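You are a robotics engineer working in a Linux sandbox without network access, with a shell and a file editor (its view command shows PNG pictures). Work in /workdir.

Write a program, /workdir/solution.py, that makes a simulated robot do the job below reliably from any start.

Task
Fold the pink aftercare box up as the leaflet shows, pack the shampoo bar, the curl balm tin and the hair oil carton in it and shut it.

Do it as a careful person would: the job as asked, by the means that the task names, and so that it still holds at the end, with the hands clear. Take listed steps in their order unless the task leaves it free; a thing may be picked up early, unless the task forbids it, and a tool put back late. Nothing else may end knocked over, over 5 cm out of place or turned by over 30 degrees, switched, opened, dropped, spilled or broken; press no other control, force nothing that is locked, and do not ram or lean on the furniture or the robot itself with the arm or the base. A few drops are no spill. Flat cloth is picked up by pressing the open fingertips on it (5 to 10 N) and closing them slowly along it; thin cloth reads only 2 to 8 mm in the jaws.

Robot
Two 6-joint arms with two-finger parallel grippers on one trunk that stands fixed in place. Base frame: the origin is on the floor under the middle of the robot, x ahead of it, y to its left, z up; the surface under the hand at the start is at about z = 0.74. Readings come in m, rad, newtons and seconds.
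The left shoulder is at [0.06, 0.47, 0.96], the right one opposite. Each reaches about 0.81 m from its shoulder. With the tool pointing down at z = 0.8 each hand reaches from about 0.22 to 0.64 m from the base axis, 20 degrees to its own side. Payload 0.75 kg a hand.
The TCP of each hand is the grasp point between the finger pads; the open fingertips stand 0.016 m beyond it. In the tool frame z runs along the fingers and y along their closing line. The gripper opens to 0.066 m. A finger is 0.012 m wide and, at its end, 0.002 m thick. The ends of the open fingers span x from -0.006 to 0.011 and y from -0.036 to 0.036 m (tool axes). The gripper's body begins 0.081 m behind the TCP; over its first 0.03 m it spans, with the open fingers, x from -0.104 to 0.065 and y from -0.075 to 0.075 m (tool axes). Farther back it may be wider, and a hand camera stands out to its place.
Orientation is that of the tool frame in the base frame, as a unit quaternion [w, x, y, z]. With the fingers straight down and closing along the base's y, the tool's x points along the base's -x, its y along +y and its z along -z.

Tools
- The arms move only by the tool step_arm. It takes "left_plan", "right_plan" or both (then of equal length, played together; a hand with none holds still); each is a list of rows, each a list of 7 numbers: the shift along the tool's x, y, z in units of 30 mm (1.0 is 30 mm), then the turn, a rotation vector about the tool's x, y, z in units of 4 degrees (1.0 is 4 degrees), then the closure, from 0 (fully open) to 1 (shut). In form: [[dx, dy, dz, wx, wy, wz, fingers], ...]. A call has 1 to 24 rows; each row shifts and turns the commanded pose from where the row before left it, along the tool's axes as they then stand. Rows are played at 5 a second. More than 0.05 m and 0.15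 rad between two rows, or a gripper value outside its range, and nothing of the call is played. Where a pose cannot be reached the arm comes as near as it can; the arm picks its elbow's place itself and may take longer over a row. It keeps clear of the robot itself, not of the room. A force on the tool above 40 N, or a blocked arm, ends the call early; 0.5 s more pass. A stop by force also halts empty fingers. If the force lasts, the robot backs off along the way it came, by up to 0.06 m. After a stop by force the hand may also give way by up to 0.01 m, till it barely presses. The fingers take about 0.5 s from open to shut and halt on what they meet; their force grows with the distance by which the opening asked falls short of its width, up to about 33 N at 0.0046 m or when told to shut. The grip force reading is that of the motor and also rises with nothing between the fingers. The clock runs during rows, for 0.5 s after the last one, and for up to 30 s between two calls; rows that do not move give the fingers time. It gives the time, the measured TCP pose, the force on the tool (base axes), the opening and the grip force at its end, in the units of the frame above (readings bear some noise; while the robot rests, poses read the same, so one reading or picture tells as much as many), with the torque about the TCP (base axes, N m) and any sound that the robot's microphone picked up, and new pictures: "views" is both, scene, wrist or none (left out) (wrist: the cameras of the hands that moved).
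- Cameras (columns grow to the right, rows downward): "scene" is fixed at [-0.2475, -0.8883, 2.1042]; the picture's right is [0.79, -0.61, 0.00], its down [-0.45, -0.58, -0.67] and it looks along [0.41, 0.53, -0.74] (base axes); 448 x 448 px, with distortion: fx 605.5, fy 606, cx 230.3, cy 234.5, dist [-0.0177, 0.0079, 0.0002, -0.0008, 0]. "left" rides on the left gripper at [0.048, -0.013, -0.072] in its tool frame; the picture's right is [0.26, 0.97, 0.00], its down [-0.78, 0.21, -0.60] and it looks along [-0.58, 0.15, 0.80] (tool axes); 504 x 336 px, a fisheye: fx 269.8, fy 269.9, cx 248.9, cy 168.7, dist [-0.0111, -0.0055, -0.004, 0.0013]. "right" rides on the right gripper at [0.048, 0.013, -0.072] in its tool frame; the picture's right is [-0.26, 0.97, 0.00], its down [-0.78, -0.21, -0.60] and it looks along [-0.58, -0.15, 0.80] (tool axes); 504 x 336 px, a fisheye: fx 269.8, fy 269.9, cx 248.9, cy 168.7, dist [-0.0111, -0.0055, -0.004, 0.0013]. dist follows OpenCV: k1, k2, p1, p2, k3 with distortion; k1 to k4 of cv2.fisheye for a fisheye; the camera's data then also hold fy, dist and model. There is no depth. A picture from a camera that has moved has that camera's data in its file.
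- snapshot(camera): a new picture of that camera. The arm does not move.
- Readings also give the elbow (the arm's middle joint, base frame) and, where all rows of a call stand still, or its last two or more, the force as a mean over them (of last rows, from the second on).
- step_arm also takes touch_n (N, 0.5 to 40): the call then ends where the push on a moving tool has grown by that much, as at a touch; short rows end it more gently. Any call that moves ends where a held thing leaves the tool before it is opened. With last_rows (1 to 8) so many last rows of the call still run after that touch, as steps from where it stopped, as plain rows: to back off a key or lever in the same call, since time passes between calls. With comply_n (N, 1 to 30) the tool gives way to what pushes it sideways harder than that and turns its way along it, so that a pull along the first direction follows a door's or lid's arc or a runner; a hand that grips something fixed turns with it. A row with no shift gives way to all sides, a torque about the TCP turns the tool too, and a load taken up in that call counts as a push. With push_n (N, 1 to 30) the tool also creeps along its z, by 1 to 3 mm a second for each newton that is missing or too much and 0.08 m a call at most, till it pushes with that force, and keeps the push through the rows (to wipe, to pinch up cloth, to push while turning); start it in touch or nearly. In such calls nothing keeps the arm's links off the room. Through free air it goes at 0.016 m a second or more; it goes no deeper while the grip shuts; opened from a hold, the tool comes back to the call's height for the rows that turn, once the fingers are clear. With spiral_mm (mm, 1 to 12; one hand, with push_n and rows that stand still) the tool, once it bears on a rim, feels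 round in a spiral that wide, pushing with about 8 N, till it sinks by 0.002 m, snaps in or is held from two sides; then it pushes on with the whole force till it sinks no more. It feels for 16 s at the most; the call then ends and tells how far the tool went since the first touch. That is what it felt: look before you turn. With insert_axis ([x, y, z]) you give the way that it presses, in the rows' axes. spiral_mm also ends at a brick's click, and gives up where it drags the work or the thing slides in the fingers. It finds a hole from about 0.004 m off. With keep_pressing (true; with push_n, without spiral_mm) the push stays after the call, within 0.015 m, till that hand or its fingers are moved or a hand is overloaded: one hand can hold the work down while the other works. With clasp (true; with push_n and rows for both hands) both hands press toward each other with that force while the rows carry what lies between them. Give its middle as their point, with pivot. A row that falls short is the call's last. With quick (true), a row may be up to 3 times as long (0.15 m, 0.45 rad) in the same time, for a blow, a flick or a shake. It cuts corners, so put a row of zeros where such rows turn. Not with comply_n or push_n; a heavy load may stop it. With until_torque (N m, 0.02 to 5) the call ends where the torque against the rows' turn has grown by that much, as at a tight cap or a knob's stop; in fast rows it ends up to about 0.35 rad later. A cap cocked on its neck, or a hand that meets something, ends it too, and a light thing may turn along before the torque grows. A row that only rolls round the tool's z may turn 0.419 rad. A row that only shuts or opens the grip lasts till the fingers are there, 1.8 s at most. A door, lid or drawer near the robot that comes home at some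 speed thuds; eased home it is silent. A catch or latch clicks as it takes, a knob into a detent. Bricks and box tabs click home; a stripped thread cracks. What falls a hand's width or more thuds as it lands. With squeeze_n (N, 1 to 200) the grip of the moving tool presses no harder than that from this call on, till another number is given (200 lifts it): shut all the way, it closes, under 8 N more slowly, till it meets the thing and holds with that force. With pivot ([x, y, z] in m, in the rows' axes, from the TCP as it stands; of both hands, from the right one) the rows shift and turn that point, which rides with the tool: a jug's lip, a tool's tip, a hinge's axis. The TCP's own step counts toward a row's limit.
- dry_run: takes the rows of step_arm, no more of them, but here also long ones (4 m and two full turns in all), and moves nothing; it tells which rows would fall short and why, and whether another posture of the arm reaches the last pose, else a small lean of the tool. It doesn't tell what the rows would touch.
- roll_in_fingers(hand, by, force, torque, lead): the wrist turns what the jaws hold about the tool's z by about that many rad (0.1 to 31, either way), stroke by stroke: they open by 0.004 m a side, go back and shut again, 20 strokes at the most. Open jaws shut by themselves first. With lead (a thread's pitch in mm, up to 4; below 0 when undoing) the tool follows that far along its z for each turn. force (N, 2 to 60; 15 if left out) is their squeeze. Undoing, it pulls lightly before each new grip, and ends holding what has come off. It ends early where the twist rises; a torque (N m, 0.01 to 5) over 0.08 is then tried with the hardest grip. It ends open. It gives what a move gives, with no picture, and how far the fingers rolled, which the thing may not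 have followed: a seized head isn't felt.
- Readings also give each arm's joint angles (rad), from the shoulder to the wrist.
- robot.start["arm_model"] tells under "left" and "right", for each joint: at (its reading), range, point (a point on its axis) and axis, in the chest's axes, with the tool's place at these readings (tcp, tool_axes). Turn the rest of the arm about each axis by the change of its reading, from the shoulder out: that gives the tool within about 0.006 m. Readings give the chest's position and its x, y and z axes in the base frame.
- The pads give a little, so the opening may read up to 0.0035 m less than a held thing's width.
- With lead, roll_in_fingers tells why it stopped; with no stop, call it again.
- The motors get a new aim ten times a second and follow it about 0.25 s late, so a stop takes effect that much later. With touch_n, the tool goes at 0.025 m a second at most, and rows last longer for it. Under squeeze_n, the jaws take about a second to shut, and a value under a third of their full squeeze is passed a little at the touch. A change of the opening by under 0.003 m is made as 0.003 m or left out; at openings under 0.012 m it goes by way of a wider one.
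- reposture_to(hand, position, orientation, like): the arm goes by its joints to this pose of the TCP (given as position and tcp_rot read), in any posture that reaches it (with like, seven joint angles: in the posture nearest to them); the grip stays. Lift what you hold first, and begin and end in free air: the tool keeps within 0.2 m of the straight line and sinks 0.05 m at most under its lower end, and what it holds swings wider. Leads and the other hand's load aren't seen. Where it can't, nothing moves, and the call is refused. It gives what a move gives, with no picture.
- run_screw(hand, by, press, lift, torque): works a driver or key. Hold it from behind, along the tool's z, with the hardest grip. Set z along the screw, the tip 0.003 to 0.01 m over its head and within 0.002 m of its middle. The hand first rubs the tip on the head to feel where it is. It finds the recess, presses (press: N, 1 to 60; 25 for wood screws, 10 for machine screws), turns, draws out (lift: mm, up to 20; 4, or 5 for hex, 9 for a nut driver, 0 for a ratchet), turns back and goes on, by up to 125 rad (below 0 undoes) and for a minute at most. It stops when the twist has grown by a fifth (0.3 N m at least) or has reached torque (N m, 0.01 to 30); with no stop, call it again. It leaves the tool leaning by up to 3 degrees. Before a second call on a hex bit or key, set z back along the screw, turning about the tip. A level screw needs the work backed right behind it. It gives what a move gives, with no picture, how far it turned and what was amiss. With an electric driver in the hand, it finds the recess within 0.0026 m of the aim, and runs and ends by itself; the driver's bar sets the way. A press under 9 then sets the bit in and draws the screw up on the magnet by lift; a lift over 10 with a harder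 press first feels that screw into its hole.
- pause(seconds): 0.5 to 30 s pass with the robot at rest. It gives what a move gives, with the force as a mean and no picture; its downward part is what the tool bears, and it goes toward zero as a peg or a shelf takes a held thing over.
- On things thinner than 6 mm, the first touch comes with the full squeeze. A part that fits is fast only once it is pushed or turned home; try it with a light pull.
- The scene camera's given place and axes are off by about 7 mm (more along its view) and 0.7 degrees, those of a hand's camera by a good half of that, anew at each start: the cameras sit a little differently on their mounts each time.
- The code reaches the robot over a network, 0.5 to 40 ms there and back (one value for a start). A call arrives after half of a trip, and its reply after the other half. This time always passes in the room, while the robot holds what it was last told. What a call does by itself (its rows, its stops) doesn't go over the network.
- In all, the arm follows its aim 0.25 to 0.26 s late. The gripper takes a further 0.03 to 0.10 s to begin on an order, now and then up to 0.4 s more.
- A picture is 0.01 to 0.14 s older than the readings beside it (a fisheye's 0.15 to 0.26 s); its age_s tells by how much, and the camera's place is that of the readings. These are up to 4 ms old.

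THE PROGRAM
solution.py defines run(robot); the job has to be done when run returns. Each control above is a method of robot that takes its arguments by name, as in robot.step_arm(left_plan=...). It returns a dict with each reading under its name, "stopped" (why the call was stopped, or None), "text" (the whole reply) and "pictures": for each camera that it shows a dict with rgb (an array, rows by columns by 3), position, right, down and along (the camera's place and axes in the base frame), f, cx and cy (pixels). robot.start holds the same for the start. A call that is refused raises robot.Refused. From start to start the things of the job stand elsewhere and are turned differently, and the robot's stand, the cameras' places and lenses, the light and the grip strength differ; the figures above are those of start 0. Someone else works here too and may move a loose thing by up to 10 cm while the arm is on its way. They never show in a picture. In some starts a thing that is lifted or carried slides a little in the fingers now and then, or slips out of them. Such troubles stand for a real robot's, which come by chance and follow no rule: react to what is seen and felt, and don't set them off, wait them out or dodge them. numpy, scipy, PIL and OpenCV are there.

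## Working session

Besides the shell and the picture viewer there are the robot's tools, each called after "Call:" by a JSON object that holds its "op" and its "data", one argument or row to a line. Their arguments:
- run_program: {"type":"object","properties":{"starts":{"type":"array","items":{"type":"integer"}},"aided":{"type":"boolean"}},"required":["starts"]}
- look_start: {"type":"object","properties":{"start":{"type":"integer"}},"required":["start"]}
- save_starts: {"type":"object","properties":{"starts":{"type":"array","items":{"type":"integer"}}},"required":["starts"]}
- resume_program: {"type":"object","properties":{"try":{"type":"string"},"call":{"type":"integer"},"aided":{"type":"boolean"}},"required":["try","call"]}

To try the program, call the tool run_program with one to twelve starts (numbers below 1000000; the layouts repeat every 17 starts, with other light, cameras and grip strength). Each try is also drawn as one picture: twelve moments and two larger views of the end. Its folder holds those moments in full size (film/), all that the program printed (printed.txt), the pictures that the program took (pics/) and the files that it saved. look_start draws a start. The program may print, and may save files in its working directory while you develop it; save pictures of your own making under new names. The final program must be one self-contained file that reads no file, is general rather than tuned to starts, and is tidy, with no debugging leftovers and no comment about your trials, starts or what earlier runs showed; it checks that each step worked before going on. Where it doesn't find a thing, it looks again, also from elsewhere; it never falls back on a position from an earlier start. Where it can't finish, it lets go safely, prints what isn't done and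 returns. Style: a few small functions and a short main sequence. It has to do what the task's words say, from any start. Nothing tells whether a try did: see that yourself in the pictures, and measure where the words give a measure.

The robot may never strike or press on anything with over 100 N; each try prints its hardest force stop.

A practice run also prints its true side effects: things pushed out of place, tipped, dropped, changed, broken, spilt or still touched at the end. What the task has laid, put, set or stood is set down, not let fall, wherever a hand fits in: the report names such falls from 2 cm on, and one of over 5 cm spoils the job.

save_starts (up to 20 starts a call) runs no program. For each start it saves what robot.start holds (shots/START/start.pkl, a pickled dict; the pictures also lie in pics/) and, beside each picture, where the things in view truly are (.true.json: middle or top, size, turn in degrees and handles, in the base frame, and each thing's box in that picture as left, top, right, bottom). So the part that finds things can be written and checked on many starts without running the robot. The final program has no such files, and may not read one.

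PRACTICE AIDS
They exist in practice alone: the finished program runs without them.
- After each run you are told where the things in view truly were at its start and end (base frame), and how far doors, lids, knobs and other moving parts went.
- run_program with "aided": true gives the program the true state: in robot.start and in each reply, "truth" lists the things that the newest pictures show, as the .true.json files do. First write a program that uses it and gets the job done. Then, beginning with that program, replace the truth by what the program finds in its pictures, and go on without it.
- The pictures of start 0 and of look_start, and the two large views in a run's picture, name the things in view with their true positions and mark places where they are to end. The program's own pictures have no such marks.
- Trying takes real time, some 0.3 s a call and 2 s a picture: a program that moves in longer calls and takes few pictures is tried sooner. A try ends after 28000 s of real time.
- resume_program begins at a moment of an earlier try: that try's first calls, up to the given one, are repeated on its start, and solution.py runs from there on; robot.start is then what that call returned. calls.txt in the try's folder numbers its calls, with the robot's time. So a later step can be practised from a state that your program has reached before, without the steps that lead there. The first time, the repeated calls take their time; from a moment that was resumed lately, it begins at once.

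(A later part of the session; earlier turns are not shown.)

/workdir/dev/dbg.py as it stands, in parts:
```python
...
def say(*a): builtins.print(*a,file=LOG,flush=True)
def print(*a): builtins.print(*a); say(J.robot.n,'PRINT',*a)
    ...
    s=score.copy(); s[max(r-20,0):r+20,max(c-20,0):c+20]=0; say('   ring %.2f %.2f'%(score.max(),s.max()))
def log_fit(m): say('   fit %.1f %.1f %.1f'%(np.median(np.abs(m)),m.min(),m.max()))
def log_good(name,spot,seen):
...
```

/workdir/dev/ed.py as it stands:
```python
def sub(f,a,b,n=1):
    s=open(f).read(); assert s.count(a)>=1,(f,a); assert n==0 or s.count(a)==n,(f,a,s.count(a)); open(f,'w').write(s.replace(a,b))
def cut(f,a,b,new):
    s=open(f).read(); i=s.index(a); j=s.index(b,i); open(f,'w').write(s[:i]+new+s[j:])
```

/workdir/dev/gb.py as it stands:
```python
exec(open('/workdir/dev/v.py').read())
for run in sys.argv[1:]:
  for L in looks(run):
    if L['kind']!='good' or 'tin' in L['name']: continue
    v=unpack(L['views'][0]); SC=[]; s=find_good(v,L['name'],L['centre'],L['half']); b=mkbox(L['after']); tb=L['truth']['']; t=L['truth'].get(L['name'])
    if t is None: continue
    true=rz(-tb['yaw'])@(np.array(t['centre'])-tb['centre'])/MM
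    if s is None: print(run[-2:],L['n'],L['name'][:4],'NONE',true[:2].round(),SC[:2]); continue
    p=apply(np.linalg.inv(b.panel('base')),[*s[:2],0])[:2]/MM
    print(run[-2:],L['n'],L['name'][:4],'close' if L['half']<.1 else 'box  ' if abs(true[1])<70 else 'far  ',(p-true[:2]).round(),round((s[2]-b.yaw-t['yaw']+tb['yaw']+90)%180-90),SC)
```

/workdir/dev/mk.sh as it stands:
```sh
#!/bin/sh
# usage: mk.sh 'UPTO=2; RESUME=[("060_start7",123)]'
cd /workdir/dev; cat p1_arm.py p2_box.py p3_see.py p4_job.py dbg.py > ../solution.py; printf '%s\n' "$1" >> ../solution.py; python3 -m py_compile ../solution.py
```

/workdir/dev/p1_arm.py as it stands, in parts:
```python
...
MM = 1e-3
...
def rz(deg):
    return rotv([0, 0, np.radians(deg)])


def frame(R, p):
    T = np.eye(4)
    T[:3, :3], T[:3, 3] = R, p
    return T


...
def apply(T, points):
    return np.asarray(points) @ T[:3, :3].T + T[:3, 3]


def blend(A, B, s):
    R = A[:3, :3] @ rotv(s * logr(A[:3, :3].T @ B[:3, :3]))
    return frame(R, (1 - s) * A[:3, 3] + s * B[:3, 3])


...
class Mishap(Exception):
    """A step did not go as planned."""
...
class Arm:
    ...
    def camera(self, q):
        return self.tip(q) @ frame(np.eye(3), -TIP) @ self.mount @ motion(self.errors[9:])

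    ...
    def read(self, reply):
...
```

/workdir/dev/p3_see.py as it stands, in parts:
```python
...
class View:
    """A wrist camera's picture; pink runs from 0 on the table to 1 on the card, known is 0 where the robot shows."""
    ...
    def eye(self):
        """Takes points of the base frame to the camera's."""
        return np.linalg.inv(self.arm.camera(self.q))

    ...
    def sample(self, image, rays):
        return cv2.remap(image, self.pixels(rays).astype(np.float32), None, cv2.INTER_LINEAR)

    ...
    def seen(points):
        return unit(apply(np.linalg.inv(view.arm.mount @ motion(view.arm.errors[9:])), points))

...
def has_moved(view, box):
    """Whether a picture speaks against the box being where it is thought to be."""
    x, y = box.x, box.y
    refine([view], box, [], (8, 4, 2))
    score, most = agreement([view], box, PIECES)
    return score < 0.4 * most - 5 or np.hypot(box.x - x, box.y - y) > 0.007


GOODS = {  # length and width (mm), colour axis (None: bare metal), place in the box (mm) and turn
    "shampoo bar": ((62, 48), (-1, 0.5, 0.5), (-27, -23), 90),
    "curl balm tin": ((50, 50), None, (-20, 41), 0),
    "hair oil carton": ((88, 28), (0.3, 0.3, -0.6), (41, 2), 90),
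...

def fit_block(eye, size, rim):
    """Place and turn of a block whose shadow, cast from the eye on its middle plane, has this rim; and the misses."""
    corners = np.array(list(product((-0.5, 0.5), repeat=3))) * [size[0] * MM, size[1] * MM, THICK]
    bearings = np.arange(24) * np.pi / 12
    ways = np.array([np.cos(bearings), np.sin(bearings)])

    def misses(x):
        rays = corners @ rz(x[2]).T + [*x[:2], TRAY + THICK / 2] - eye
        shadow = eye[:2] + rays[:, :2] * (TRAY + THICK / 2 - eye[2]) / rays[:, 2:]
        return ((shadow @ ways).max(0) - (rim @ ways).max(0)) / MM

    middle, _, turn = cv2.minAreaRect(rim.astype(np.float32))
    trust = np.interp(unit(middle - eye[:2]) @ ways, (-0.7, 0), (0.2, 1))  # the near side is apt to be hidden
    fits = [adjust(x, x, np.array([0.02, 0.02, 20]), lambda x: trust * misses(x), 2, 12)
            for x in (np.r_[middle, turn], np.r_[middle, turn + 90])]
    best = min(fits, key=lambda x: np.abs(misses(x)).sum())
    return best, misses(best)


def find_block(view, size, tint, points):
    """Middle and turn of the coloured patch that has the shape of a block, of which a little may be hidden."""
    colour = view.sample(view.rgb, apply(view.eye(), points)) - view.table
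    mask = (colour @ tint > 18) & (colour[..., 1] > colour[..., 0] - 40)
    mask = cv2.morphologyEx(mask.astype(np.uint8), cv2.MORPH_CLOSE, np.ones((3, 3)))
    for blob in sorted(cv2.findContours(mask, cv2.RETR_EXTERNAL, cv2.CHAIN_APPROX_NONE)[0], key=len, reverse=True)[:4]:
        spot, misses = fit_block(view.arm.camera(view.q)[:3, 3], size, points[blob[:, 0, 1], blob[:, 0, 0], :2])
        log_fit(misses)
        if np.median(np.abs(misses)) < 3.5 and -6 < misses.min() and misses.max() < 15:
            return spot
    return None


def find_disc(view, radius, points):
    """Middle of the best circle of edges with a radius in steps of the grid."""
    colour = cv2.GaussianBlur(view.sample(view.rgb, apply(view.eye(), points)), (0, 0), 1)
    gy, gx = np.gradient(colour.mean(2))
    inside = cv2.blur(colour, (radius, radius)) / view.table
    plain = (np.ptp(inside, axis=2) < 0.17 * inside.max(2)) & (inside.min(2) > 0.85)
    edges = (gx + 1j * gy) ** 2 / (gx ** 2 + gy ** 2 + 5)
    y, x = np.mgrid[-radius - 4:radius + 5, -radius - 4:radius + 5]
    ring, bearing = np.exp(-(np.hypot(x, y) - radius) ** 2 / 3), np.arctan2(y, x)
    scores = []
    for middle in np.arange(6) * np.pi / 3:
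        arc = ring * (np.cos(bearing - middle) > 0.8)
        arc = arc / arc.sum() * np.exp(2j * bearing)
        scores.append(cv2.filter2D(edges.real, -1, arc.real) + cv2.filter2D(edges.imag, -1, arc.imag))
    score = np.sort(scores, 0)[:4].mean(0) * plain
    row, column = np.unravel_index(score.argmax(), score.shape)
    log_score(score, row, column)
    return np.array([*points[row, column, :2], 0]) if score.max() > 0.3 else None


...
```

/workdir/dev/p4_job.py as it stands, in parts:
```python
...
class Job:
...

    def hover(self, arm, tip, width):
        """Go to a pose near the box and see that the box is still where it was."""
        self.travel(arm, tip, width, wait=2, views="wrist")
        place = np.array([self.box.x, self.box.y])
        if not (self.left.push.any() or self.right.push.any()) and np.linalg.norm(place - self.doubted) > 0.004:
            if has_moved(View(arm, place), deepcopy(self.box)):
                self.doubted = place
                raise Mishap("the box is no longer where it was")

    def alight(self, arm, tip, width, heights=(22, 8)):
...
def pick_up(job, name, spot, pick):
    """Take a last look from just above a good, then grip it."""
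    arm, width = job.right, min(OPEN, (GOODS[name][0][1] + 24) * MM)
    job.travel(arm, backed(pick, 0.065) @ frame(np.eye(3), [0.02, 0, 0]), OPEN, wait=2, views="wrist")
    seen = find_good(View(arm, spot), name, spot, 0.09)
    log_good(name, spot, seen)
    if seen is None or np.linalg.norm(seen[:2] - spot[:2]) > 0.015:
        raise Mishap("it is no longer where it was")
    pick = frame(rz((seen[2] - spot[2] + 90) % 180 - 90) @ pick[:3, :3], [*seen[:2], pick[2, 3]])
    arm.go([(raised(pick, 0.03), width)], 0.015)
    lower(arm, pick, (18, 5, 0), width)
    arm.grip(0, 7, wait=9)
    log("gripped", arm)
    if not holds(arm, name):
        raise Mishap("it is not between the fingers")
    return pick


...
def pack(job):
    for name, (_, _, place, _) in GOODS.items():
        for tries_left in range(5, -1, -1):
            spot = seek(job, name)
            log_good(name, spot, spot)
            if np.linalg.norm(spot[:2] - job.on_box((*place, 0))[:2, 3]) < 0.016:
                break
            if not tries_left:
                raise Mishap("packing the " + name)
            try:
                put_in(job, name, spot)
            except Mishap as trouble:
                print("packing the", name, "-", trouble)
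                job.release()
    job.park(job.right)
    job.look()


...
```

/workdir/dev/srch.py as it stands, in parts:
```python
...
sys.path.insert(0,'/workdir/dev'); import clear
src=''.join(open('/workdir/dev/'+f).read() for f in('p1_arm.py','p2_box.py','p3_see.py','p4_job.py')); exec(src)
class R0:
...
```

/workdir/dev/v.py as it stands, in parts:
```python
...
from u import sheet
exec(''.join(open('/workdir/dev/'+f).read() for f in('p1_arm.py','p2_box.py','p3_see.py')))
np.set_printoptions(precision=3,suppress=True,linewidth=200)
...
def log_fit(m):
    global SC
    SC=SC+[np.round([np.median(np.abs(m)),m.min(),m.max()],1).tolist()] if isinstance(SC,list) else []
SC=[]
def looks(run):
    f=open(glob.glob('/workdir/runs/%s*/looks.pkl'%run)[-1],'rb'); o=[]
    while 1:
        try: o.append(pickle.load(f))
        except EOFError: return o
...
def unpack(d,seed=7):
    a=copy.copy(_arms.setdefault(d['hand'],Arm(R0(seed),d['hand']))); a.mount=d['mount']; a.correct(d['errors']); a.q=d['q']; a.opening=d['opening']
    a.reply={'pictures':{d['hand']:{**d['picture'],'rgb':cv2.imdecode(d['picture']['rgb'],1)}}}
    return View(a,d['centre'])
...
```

View /tmp/a.png

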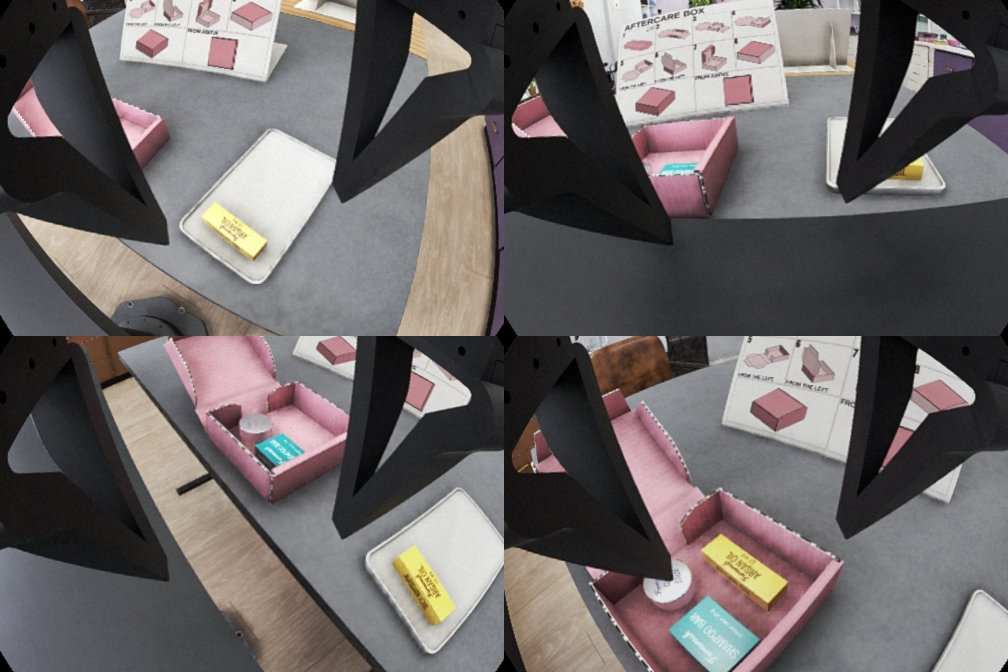

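```bash
cd /workdir/dev; python3 - <<'E'
from ed import *
cut('p3_see.py','def find_block','def find_disc','''def find_block(view, size, tint, points):
    """Middle and turn of the most strongly coloured patch with the shape of a block, of which a little may be hidden."""
    colour = view.sample(view.rgb, apply(view.eye(), points)) - view.table
    mask = (colour @ tint > 18) & (colour[..., 1] > colour[..., 0] - 40)
    count, patches = cv2.connectedComponents(cv2.morphologyEx(mask.astype(np.uint8), cv2.MORPH_CLOSE, np.ones((3, 3))))
    found = []
    for patch in (patches == i for i in range(1, count)):
        strength = np.median(colour[patch] @ tint)
        if patch.sum() > 0.5 * np.prod(size) and strength > 30:
            spot, misses = fit_block(view.arm.camera(view.q)[:3, 3], size, points[patch][:, :2])
            log_fit(misses, strength)
            if np.median(np.abs(misses)) < 3.5 and -6 < misses.min() and misses.max() < 15:
                found.append((strength, *spot))
    return np.array(max(found)[1:]) if found else None


''')
sub('p3_see.py','def fit_block(eye, size, rim):\n    """Place and turn of a block whose shadow, cast from the eye on its middle plane, has this rim; and the misses."""','def fit_block(eye, size, patch):\n    """Place and turn of a block whose shadow, cast from the eye on its middle plane, is this patch; and the misses."""')
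sub('p3_see.py','(rim @ ways).max(0)) / MM','extent) / MM')
sub('p3_see.py','''    ways = np.array([np.cos(bearings), np.sin(bearings)])
''','''    ways = np.array([np.cos(bearings), np.sin(bearings)])
    extent = (patch @ ways).max(0)
''')
sub('p3_see.py','minAreaRect(rim.astype','minAreaRect(patch.astype')
sub('v.py','def log_fit(m):','def log_fit(m,s):')
sub('v.py','m.min(),m.max()],1)','m.min(),m.max(),s],1)')
sub('dbg.py',"def log_fit(m): say('   fit %.1f %.1f %.1f'%(np.median(np.abs(m)),m.min(),m.max()))","def log_fit(m,s): say('   fit %.1f %.1f %.1f colour %d'%(np.median(np.abs(m)),m.min(),m.max(),s))")
E
sed -i 's/and strength > 30/and strength > 0/' p3_see.py
python3 gb.py 075_start34 075_start36 075_start37 075_start38 075_start42 072_start23 072_start26 072_start31 074_start27 069_start1 2>&1 | cut -c1-130
```

```text
34 623 sham far   [-5.  0.] 0 [[0.5, -0.8, 2.4, 103.8]]
34 625 sham close [-4. -0.] 0 [[0.7, -0.7, 2.5, 79.2]]
34 642 sham box   [-2. -1.] -1 [[1.3, -0.4, 8.2, 64.8]]
34 677 hair far   [-15.  -1.] -1 [[59.3, -98.1, 14.9, 21.3], [0.4, -1.1, 1.4, 67.0]]
34 679 hair close [-14.  -5.] -1 [[0.6, -0.6, 2.3, 28.0]]
34 696 hair box   [-2. -1.] -2 [[1.1, -1.4, 4.3, 67.4]]
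36 597 sham far   [1. 1.] 0 [[0.6, -1.1, 1.9, 98.0]]
36 599 sham close [0. 5.] 0 [[0.4, -0.8, 5.0, 77.2]]
36 616 sham box   [-1. -1.] 0 [[2.1, -0.2, 8.9, 56.9]]
36 641 hair far   [-2.  2.] 0 [[60.4, -90.2, 9.1, 22.2], [0.2, -0.9, 0.5, 51.7], [26.6, -47.9, 0.3, 20.8]]
36 643 hair close [-2.  1.] -1 [[0.4, -0.7, 0.9, 31.1]]
36 660 hair box   [-1. -0.] -2 [[0.9, -0.7, 10.7, 61.5]]
37 617 sham far   [3. 3.] 1 [[0.5, -1.5, 1.6, 85.9]]
37 619 sham close [-1.  4.] 0 [[0.5, -0.5, 6.8, 90.0]]
37 636 sham box   [-2.  1.] 0 [[2.0, -0.4, 8.9, 47.4]]
37 676 hair far   [0. 2.] -1 [[69.1, -93.8, 0.0, 19.6], [0.5, -1.3, 1.7, 61.9]]
37 678 hair close [1. 1.] 0 [[0.6, -0.9, 1.2, 28.7]]
37 695 hair box   [-2. -0.] -1 [[0.8, -0.8, 2.2, 61.7]]
38 599 sham far   [1. 1.] -1 [[0.5, -0.5, 2.4, 105.1]]
38 601 sham close [2. 2.] 0 [[0.4, -0.6, 1.2, 117.4]]
38 618 sham box   [-2. -2.] -1 [[1.4, -0.5, 7.3, 43.0]]
38 644 hair NONE [  65. -446.] [[1.4, -1.3, 18.9, 56.0], [18.3, -34.2, 3.8, 24.2]]
38 646 hair far   [0. 2.] 0 [[0.2, -0.5, 1.2, 27.5]]
38 648 hair close [1. 1.] 0 [[0.2, -0.8, 0.5, 48.0]]
38 658 hair far   [0. 1.] 0 [[0.1, -0.7, 0.8, 46.5]]
38 661 hair close [1. 2.] -1 [[0.2, -0.4, 0.4, 49.1]]
38 678 hair box   [-1.  0.] -1 [[0.7, -0.9, 3.2, 60.1]]
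42 626 sham far   [0. 0.] 0 [[0.8, -0.8, 2.8, 90.0]]
42 628 sham close [0. 3.] 0 [[0.3, -0.6, 1.5, 74.2]]
42 645 sham box   [-2. -1.] -1 [[1.3, -0.1, 7.5, 61.0]]
42 670 hair far   [-4.  1.] -1 [[0.6, -1.0, 1.0, 43.3], [1.9, -2.3, 9.7, 18.5], [6.1, -13.0, 35.7, 18.7]]
42 672 hair NONE [ -16. -267.] []
42 678 hair far   [-6.  2.] -1 [[1.6, -2.7, 8.7, 60.1]]
42 681 hair close [-5.  1.] -1 [[0.2, -0.9, 0.6, 31.7]]
42 698 hair box   [-0.  0.] 0 [[0.9, -1.5, 3.6, 56.1]]
23 694 sham far   [-2. -1.] -2 [[0.6, -1.7, 2.1, 95.4]]
23 696 sham close [-2. -1.] -1 [[0.5, -0.5, 2.7, 91.9]]
23 710 sham box   [-2. -0.] -2 [[1.8, -0.3, 7.5, 62.3]]
23 746 hair far   [-5. -0.] -1 [[65.0, -100.9, 10.6, 19.4], [11.1, -25.2, 0.6, 18.6], [0.7, -0.9, 2.0, 57.3], [9.5, -9.6, 25.7, 18
23 748 hair close [-5. -1.] -2 [[0.3, -0.4, 1.3, 35.8]]
23 762 hair box   [-0. -0.] -1 [[0.6, -0.4, 9.9, 60.1]]
26 660 sham far   [-1.  1.] -1 [[0.5, -0.9, 0.9, 109.7]]
26 662 sham close [0. 3.] 0 [[0.4, -0.8, 1.2, 69.9]]
26 676 sham box   [-1. -2.] -1 [[1.5, -0.3, 6.6, 66.2]]
26 698 hair NONE [ 230. -151.] [[43.7, -72.5, 21.0, 19.6], [3.2, -8.1, 31.5, 19.4]]
26 700 hair far   [-2.  2.] -1 [[59.3, -95.2, 27.0, 22.5], [0.5, -1.3, 1.2, 48.9]]
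26 702 hair close [-3.  1.] 0 [[0.4, -1.7, 0.4, 47.3]]
26 714 hair far   [-1.  1.] -1 [[0.3, -1.3, 0.7, 58.0]]
26 717 hair close [-3. -0.] -1 [[0.4, -1.6, 0.6, 42.9]]
26 729 hair far   [-1.  1.] -1 [[0.2, -1.2, 0.7, 56.8]]
26 732 hair close [-2. -3.] -1 [[1.6, -0.7, 6.9, 42.7]]
26 746 hair box   [-1.  1.] -2 [[0.8, -0.4, 4.8, 48.6], [13.5, -53.7, 1.1, 19.6]]
31 684 sham far   [-2.  1.] -1 [[0.6, -0.7, 3.7, 107.6]]
31 686 sham close [-3.  0.] -1 [[0.6, -0.5, 2.5, 103.7]]
31 700 sham box   [-2.  0.] -2 [[2.1, -0.5, 8.2, 46.9]]
31 722 hair far   [-5.  1.] -1 [[0.6, -0.7, 1.7, 47.6]]
31 724 hair close [-5.  1.] 0 [[0.3, -0.4, 1.2, 30.4]]
31 738 hair box   [-3.  0.] -1 [[1.0, -0.6, 6.1, 60.8]]
27 680 sham far   [-2. -1.] 0 [[0.8, -0.9, 4.9, 102.8]]
27 682 sham close [-3. -1.] -1 [[0.8, -0.9, 1.7, 77.0]]
27 699 sham box   [-1. -1.] -1 [[1.8, -0.5, 8.9, 37.4]]
27 724 hair NONE [ -80. -195.] [[29.2, -40.3, -0.6, 21.5]]
27 726 hair NONE [ -80. -195.] []
27 743 hair box   [-3.  1.] -1 [[0.8, -0.5, 5.4, 59.4]]
t1 628 sham far   [ 0. -1.] 1 [[1.2, -1.2, 3.7, 49.3]]
t1 630 sham close [2. 1.] 0 [[0.6, -0.7, 4.2, 63.0]]
t1 644 sham box   [-1. -1.] -2 [[2.0, -0.6, 8.3, 46.7]]
t1 666 hair far   [-3.  1.] 0 [[0.8, -1.2, 1.9, 63.1]]
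t1 668 hair close [-3.  0.] 0 [[0.4, -0.5, 1.2, 24.2]]
t1 679 hair far   [-2.  2.] -1 [[0.6, -1.0, 1.0, 45.5]]
t1 682 hair close [-2.  2.] -1 [[0.5, -1.0, 1.0, 22.0]]
t1 696 hair box   [-2. -2.] -2 [[1.8, -1.8, 5.6, 65.6]]
```

```bash
cd /workdir/dev; cat > /tmp/s.py <<'E'
exec(open('/workdir/dev/v.py').read())
ims=[];ms=[]
for run,n in (('074_start27',726),('069_start1',682),('075_start34',679),('075_start38',646)):
  for L in looks(run):
    if L['kind']=='good' and L['n']==n:
        v=unpack(L['views'][0]); ims.append(v.rgb.astype(np.uint8)[::-1,::-1]); c=(v.rgb-v.table)@np.array([.3,.3,-.6]); print(v.table)
        ms.append(np.dstack([(c*4+60).clip(0,255).astype(np.uint8)[::-1,::-1]]*3))
cv2.imwrite('/tmp/a.png',np.vstack([np.hstack(ims[:2]),np.hstack(ms[:2]),np.hstack(ims[2:4]),np.hstack(ms[2:4])])[...,::-1])
E
python3 /tmp/s.py
```

```text
[135.713 133.02  141.711]
[139.899 142.281 144.844]
[144.752 144.664 146.368]
[144.938 148.207 158.778]
```

View /tmp/a.png

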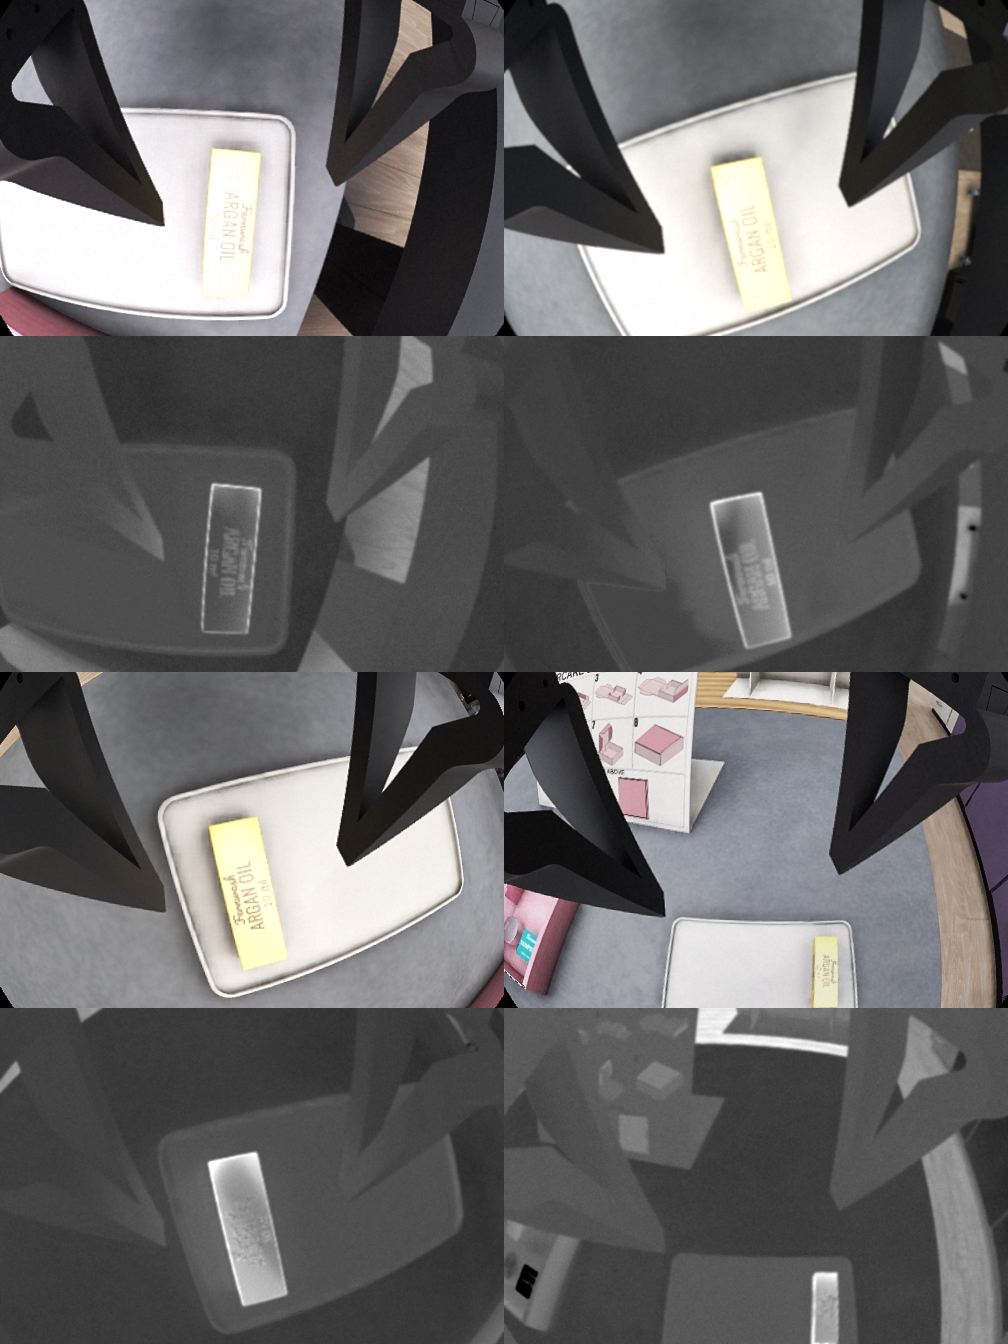

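```bash
cd /workdir/dev; python3 - <<'E'
from ed import *
cut('p3_see.py','def find_block','def find_disc','''def find_block(view, size, tint, points):
    """Middle and turn of the most strongly coloured patch with the outline of a block, of which a little may be hidden."""
    colour, found = view.sample(view.rgb, apply(view.eye(), points)) - view.table, []
    strength = colour @ tint * (colour[..., 1] > colour[..., 0] - 40)
    for least in (18, 12):
        mask = cv2.morphologyEx((strength > least).astype(np.uint8), cv2.MORPH_CLOSE, np.ones((3, 3)))
        for blob in cv2.findContours(mask, cv2.RETR_EXTERNAL, cv2.CHAIN_APPROX_NONE)[0]:
            columns, rows = blob[:, 0].T
            if len(blob) > sum(size):
                spot, misses = fit_block(view.arm.camera(view.q)[:3, 3], size, points[rows, columns, :2])
                vivid = np.percentile(cv2.dilate(strength, np.ones((5, 5)))[rows, columns], 75)
                log_fit(misses, vivid)
                if vivid > 25 and np.median(np.abs(misses)) < 3.5 and -6 < misses.min() and misses.max() < 15:
                    found.append((least, vivid, *spot))
    return np.array(max(found)[2:]) if found else None


''')
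sub('p3_see.py','def fit_block(eye, size, patch):\n    """Place and turn of a block whose shadow, cast from the eye on its middle plane, is this patch; and the misses."""','def fit_block(eye, size, rim):\n    """Place and turn of a block whose shadow, cast from the eye on its middle plane, has this rim; and the misses."""')
sub('p3_see.py','extent = (patch @ ways)','extent = (rim @ ways)')
sub('p3_see.py','minAreaRect(patch.astype','minAreaRect(rim.astype')
sub('p3_see.py','(-27, -23), 90','(-27, -21), 90')
sub('p3_see.py','None, (-20, 41), 0','None, (-20, 42), 0')
sub('p4_job.py','''        if not (self.left.push.any() or self.right.push.any()) and np.linalg.norm(place - self.doubted) > 0.004:
            if has_moved(View(arm, place), deepcopy(self.box)):
                self.doubted = place
                raise Mishap("the box is no longer where it was")
''','''        if not (self.left.push.any() or self.right.push.any()) and has_moved(View(arm, place), deepcopy(self.box)):
            self.doubt("the box", place)
''')
sub('p4_job.py','''    def hover(self''','''    def doubt(self, thing, place):
        """Break off because a thing seems gone from a place, unless it has been found there again since."""
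        if np.linalg.norm(place - self.doubted) > 0.004:
            self.doubted = place
            raise Mishap(thing + " is no longer where it was")

    def hover(self''')
sub('p4_job.py','''> 0.015:
        raise Mishap("it is no longer where it was")
    pick = frame(rz((seen[2] - spot[2] + 90) % 180 - 90) @ pick[:3, :3], [*seen[:2], pick[2, 3]])
''','''> 0.012:
        job.doubt("it", spot[:2])
    else:
        pick = blend(pick, frame(rz((seen[2] - spot[2] + 90) % 180 - 90) @ pick[:3, :3], [*seen[:2], pick[2, 3]]), 0.5)
''')
sub('p4_job.py','[:2, 3]) < 0.016:','[:2, 3]) < 0.016 - 0.002 * tries_left:')
E
python3 gb.py 075_start34 075_start36 075_start37 075_start38 075_start42 072_start23 072_start26 072_start31 074_start27 069_start1 2>&1 | grep -E "hair|NONE" | cut -c1-150
```

```text
34 677 hair far   [-15.  -1.] -1 [[12.0, -0.6, 50.7, 19.1], [0.4, -1.1, 1.4, 45.9], [59.3, -98.1, 14.9, 22.2], [9.0, -30.7, 0.4, 17.9], [1.3, -3.1, 0.
34 679 hair close [-14.  -5.] -1 [[0.6, -0.6, 2.3, 47.4], [0.5, -0.5, 1.2, 47.4]]
34 696 hair box   [-2. -1.] -2 [[1.1, -1.4, 4.3, 70.7], [0.9, -1.4, 4.3, 70.6]]
36 641 hair far   [-2.  2.] 0 [[26.6, -47.9, 0.3, 22.3], [0.2, -0.9, 0.5, 48.9], [60.4, -90.2, 9.1, 24.9], [2.5, -2.9, 35.0, 14.9], [30.8, -45.4, 0.2,
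36 643 hair close [-2.  1.] -1 [[0.4, -0.7, 0.9, 76.9], [0.3, -0.7, 0.4, 67.8], [1.7, -0.6, 29.7, 18.9]]
36 660 hair box   [-1. -0.] -2 [[0.9, -0.7, 10.7, 67.1], [3.8, -14.0, 44.6, 14.7], [0.9, -0.7, 10.7, 67.1], [4.0, -5.9, 24.1, 13.7]]
37 676 hair far   [0. 2.] -1 [[0.5, -1.3, 1.7, 55.2], [69.1, -93.8, 0.0, 20.8], [5.8, -41.9, 2.1, 15.4], [0.4, -2.1, 0.4, 48.2], [127.2, -199.0, -32.7
37 678 hair close [1. 1.] 0 [[0.6, -0.9, 1.2, 59.1], [0.2, -0.5, 0.8, 60.2]]
37 695 hair box   [-2. -0.] -1 [[0.8, -0.8, 2.2, 61.9], [28.0, -0.0, 44.8, 13.2], [16.2, 1.0, 37.4, 14.6], [4.1, -4.0, 17.9, 15.1], [9.0, -38.6, 4.6, 
38 644 hair NONE [  65. -446.] [[18.3, -34.2, 3.8, 24.7], [1.4, -1.3, 18.9, 49.5]]
38 646 hair far   [0. 2.] 0 [[0.2, -0.5, 1.2, 43.0], [15.1, 0.2, 26.2, 14.0], [0.5, -1.8, 0.4, 36.4]]
38 648 hair close [1. 1.] 0 [[0.2, -0.8, 0.5, 69.0], [0.3, -1.5, 0.3, 67.0]]
38 658 hair far   [0. 1.] 0 [[0.1, -0.7, 0.8, 60.7], [12.7, -32.5, 21.1, 22.4], [0.6, -2.0, 0.1, 53.3], [23.4, -52.9, 23.5, 22.0]]
38 661 hair close [1. 2.] -1 [[0.2, -0.4, 0.4, 71.7], [0.3, -1.0, 0.4, 69.2]]
38 678 hair box   [-1.  0.] -1 [[0.7, -0.9, 3.2, 66.5], [26.5, -0.0, 40.3, 13.6], [16.5, 3.2, 34.4, 14.1], [0.5, -2.1, 3.0, 66.5], [6.5, -2.4, 35.9, 1
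42 670 hair far   [-4.  1.] -1 [[6.1, -13.0, 35.7, 19.5], [1.9, -2.3, 9.7, 19.2], [6.2, -1.9, 32.1, 19.3], [0.6, -1.0, 1.0, 44.3], [0.6, -2.3, 0.1, 36
42 672 hair NONE [ -16. -267.] []
42 678 hair far   [-6.  2.] -1 [[1.6, -2.7, 8.7, 54.5], [63.7, -90.8, -6.4, 13.9], [1.5, -3.2, 8.2, 48.6]]
42 681 hair close [-5.  1.] -1 [[0.2, -0.9, 0.6, 70.8], [13.2, -0.1, 35.5, 15.5], [0.3, -1.5, 0.2, 66.1]]
42 698 hair box   [-0.  0.] 0 [[0.9, -1.5, 3.6, 58.3], [13.2, -53.8, 13.0, 17.8], [0.9, -1.5, 3.4, 58.2]]
23 746 hair far   [-5. -0.] -1 [[28.3, -0.5, 44.3, 19.2], [18.3, 5.5, 39.7, 19.0], [12.0, -0.3, 41.2, 19.3], [29.2, 0.2, 42.6, 19.1], [9.5, -9.6, 25.7
23 748 hair close [-5. -1.] -2 [[0.3, -0.4, 1.3, 63.1], [15.8, -0.1, 35.2, 16.3], [0.3, -0.9, 0.9, 70.7]]
23 762 hair box   [-0. -0.] -1 [[11.2, -0.0, 58.8, 19.6], [31.2, 0.7, 40.4, 19.3], [0.6, -0.4, 9.9, 61.7], [26.9, -0.4, 49.3, 13.1], [25.8, -43.7, 0.2
26 698 hair NONE [ 230. -151.] [[33.5, -53.4, 26.6, 19.6], [2.7, -2.0, 37.7, 66.4]]
26 700 hair far   [-2.  2.] -1 [[0.5, -1.3, 1.2, 50.8], [59.3, -95.2, 27.0, 24.1], [1.3, -3.3, 0.5, 40.3], [60.5, -95.8, 26.9, 24.1]]
26 702 hair close [-3.  1.] 0 [[0.4, -1.7, 0.4, 63.1], [0.6, -2.7, 0.4, 63.0]]
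26 714 hair far   [-1.  1.] -1 [[0.3, -1.3, 0.7, 61.0], [1.1, -2.2, 0.2, 56.6]]
26 717 hair close [-3. -0.] -1 [[0.4, -1.6, 0.6, 59.2], [0.7, -2.7, 0.4, 57.4]]
26 729 hair far   [-1.  1.] -1 [[0.2, -1.2, 0.7, 61.3], [0.9, -2.0, 0.2, 55.6]]
26 732 hair close [-2. -3.] -1 [[1.6, -0.7, 6.9, 54.5], [0.4, -0.7, 6.6, 54.3]]
26 746 hair box   [-1.  1.] -2 [[13.5, -53.7, 1.1, 20.8], [0.8, -0.4, 4.8, 56.6], [13.9, -62.7, 0.0, 21.4], [0.8, -0.4, 4.8, 56.6]]
31 722 hair far   [-5.  1.] -1 [[0.6, -0.7, 1.7, 47.8], [0.6, -1.6, 0.8, 39.9]]
31 724 hair close [-5.  1.] 0 [[0.3, -0.4, 1.2, 70.8], [0.3, -0.9, 0.4, 68.5]]
31 738 hair box   [-3.  0.] -1 [[1.0, -0.6, 6.1, 63.5], [1.0, -0.6, 6.1, 63.5]]
27 724 hair far   [1. 1.] 0 [[29.2, -40.3, -0.6, 22.8], [3.3, -0.5, 25.0, 33.6], [8.1, -10.2, 18.8, 14.1], [40.8, -52.1, -0.4, 20.7], [0.3, -1.1, 0.7,
27 726 hair close [ 0. -1.] 0 [[1.2, -1.3, 1.9, 31.2], [0.4, -0.7, 0.8, 31.2], [20.9, 0.2, 43.9, 16.1]]
27 743 hair box   [-3.  1.] -1 [[0.8, -0.5, 5.4, 64.1], [3.7, -2.9, 49.3, 14.1], [0.8, -0.5, 5.4, 64.1], [6.6, -40.4, 4.9, 14.8], [7.7, -14.9, 14.3, 1
t1 666 hair far   [-3.  1.] 0 [[0.8, -1.2, 1.9, 43.5], [0.7, -2.8, 0.4, 32.4]]
t1 668 hair close [-3.  0.] 0 [[0.4, -0.5, 1.2, 36.0], [0.5, -1.5, 0.4, 36.0]]
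t1 679 hair far   [-2.  2.] -1 [[0.6, -1.0, 1.0, 52.8], [0.7, -1.6, 0.2, 47.8]]
t1 682 hair close [-2.  2.] -1 [[0.5, -1.0, 1.0, 33.8], [0.5, -1.5, 0.5, 33.8]]
t1 696 hair box   [-2. -2.] -2 [[1.8, -1.8, 5.6, 72.4], [1.5, -1.8, 5.1, 72.4]]
```

```bash
cd /workdir/dev; python3 - <<'E'
from ed import *
sub('p3_see.py','''    for least in (18, 12):
''','''    nearby = cv2.dilate(strength, np.ones((5, 5)))
    for least in (18, 12):
''')
sub('p3_see.py','np.percentile(cv2.dilate(strength, np.ones((5, 5)))[rows, columns], 75)','np.percentile(nearby[rows, columns], 75)')
sub('dbg.py',"def log_fit(m,s): say(","def log_fit(m,s): s>25 and say(")
E
./mk.sh ''; for f in p1_arm p2_box p3_see p4_job; do cp $f.py bak/${f}_076.py; done; FAST=1 timeout 500 python3 fake.py 5 2>&1 | tail -8
```

```text
call 581 right falls short by 0.007
ok 621 calls 1086 s
```

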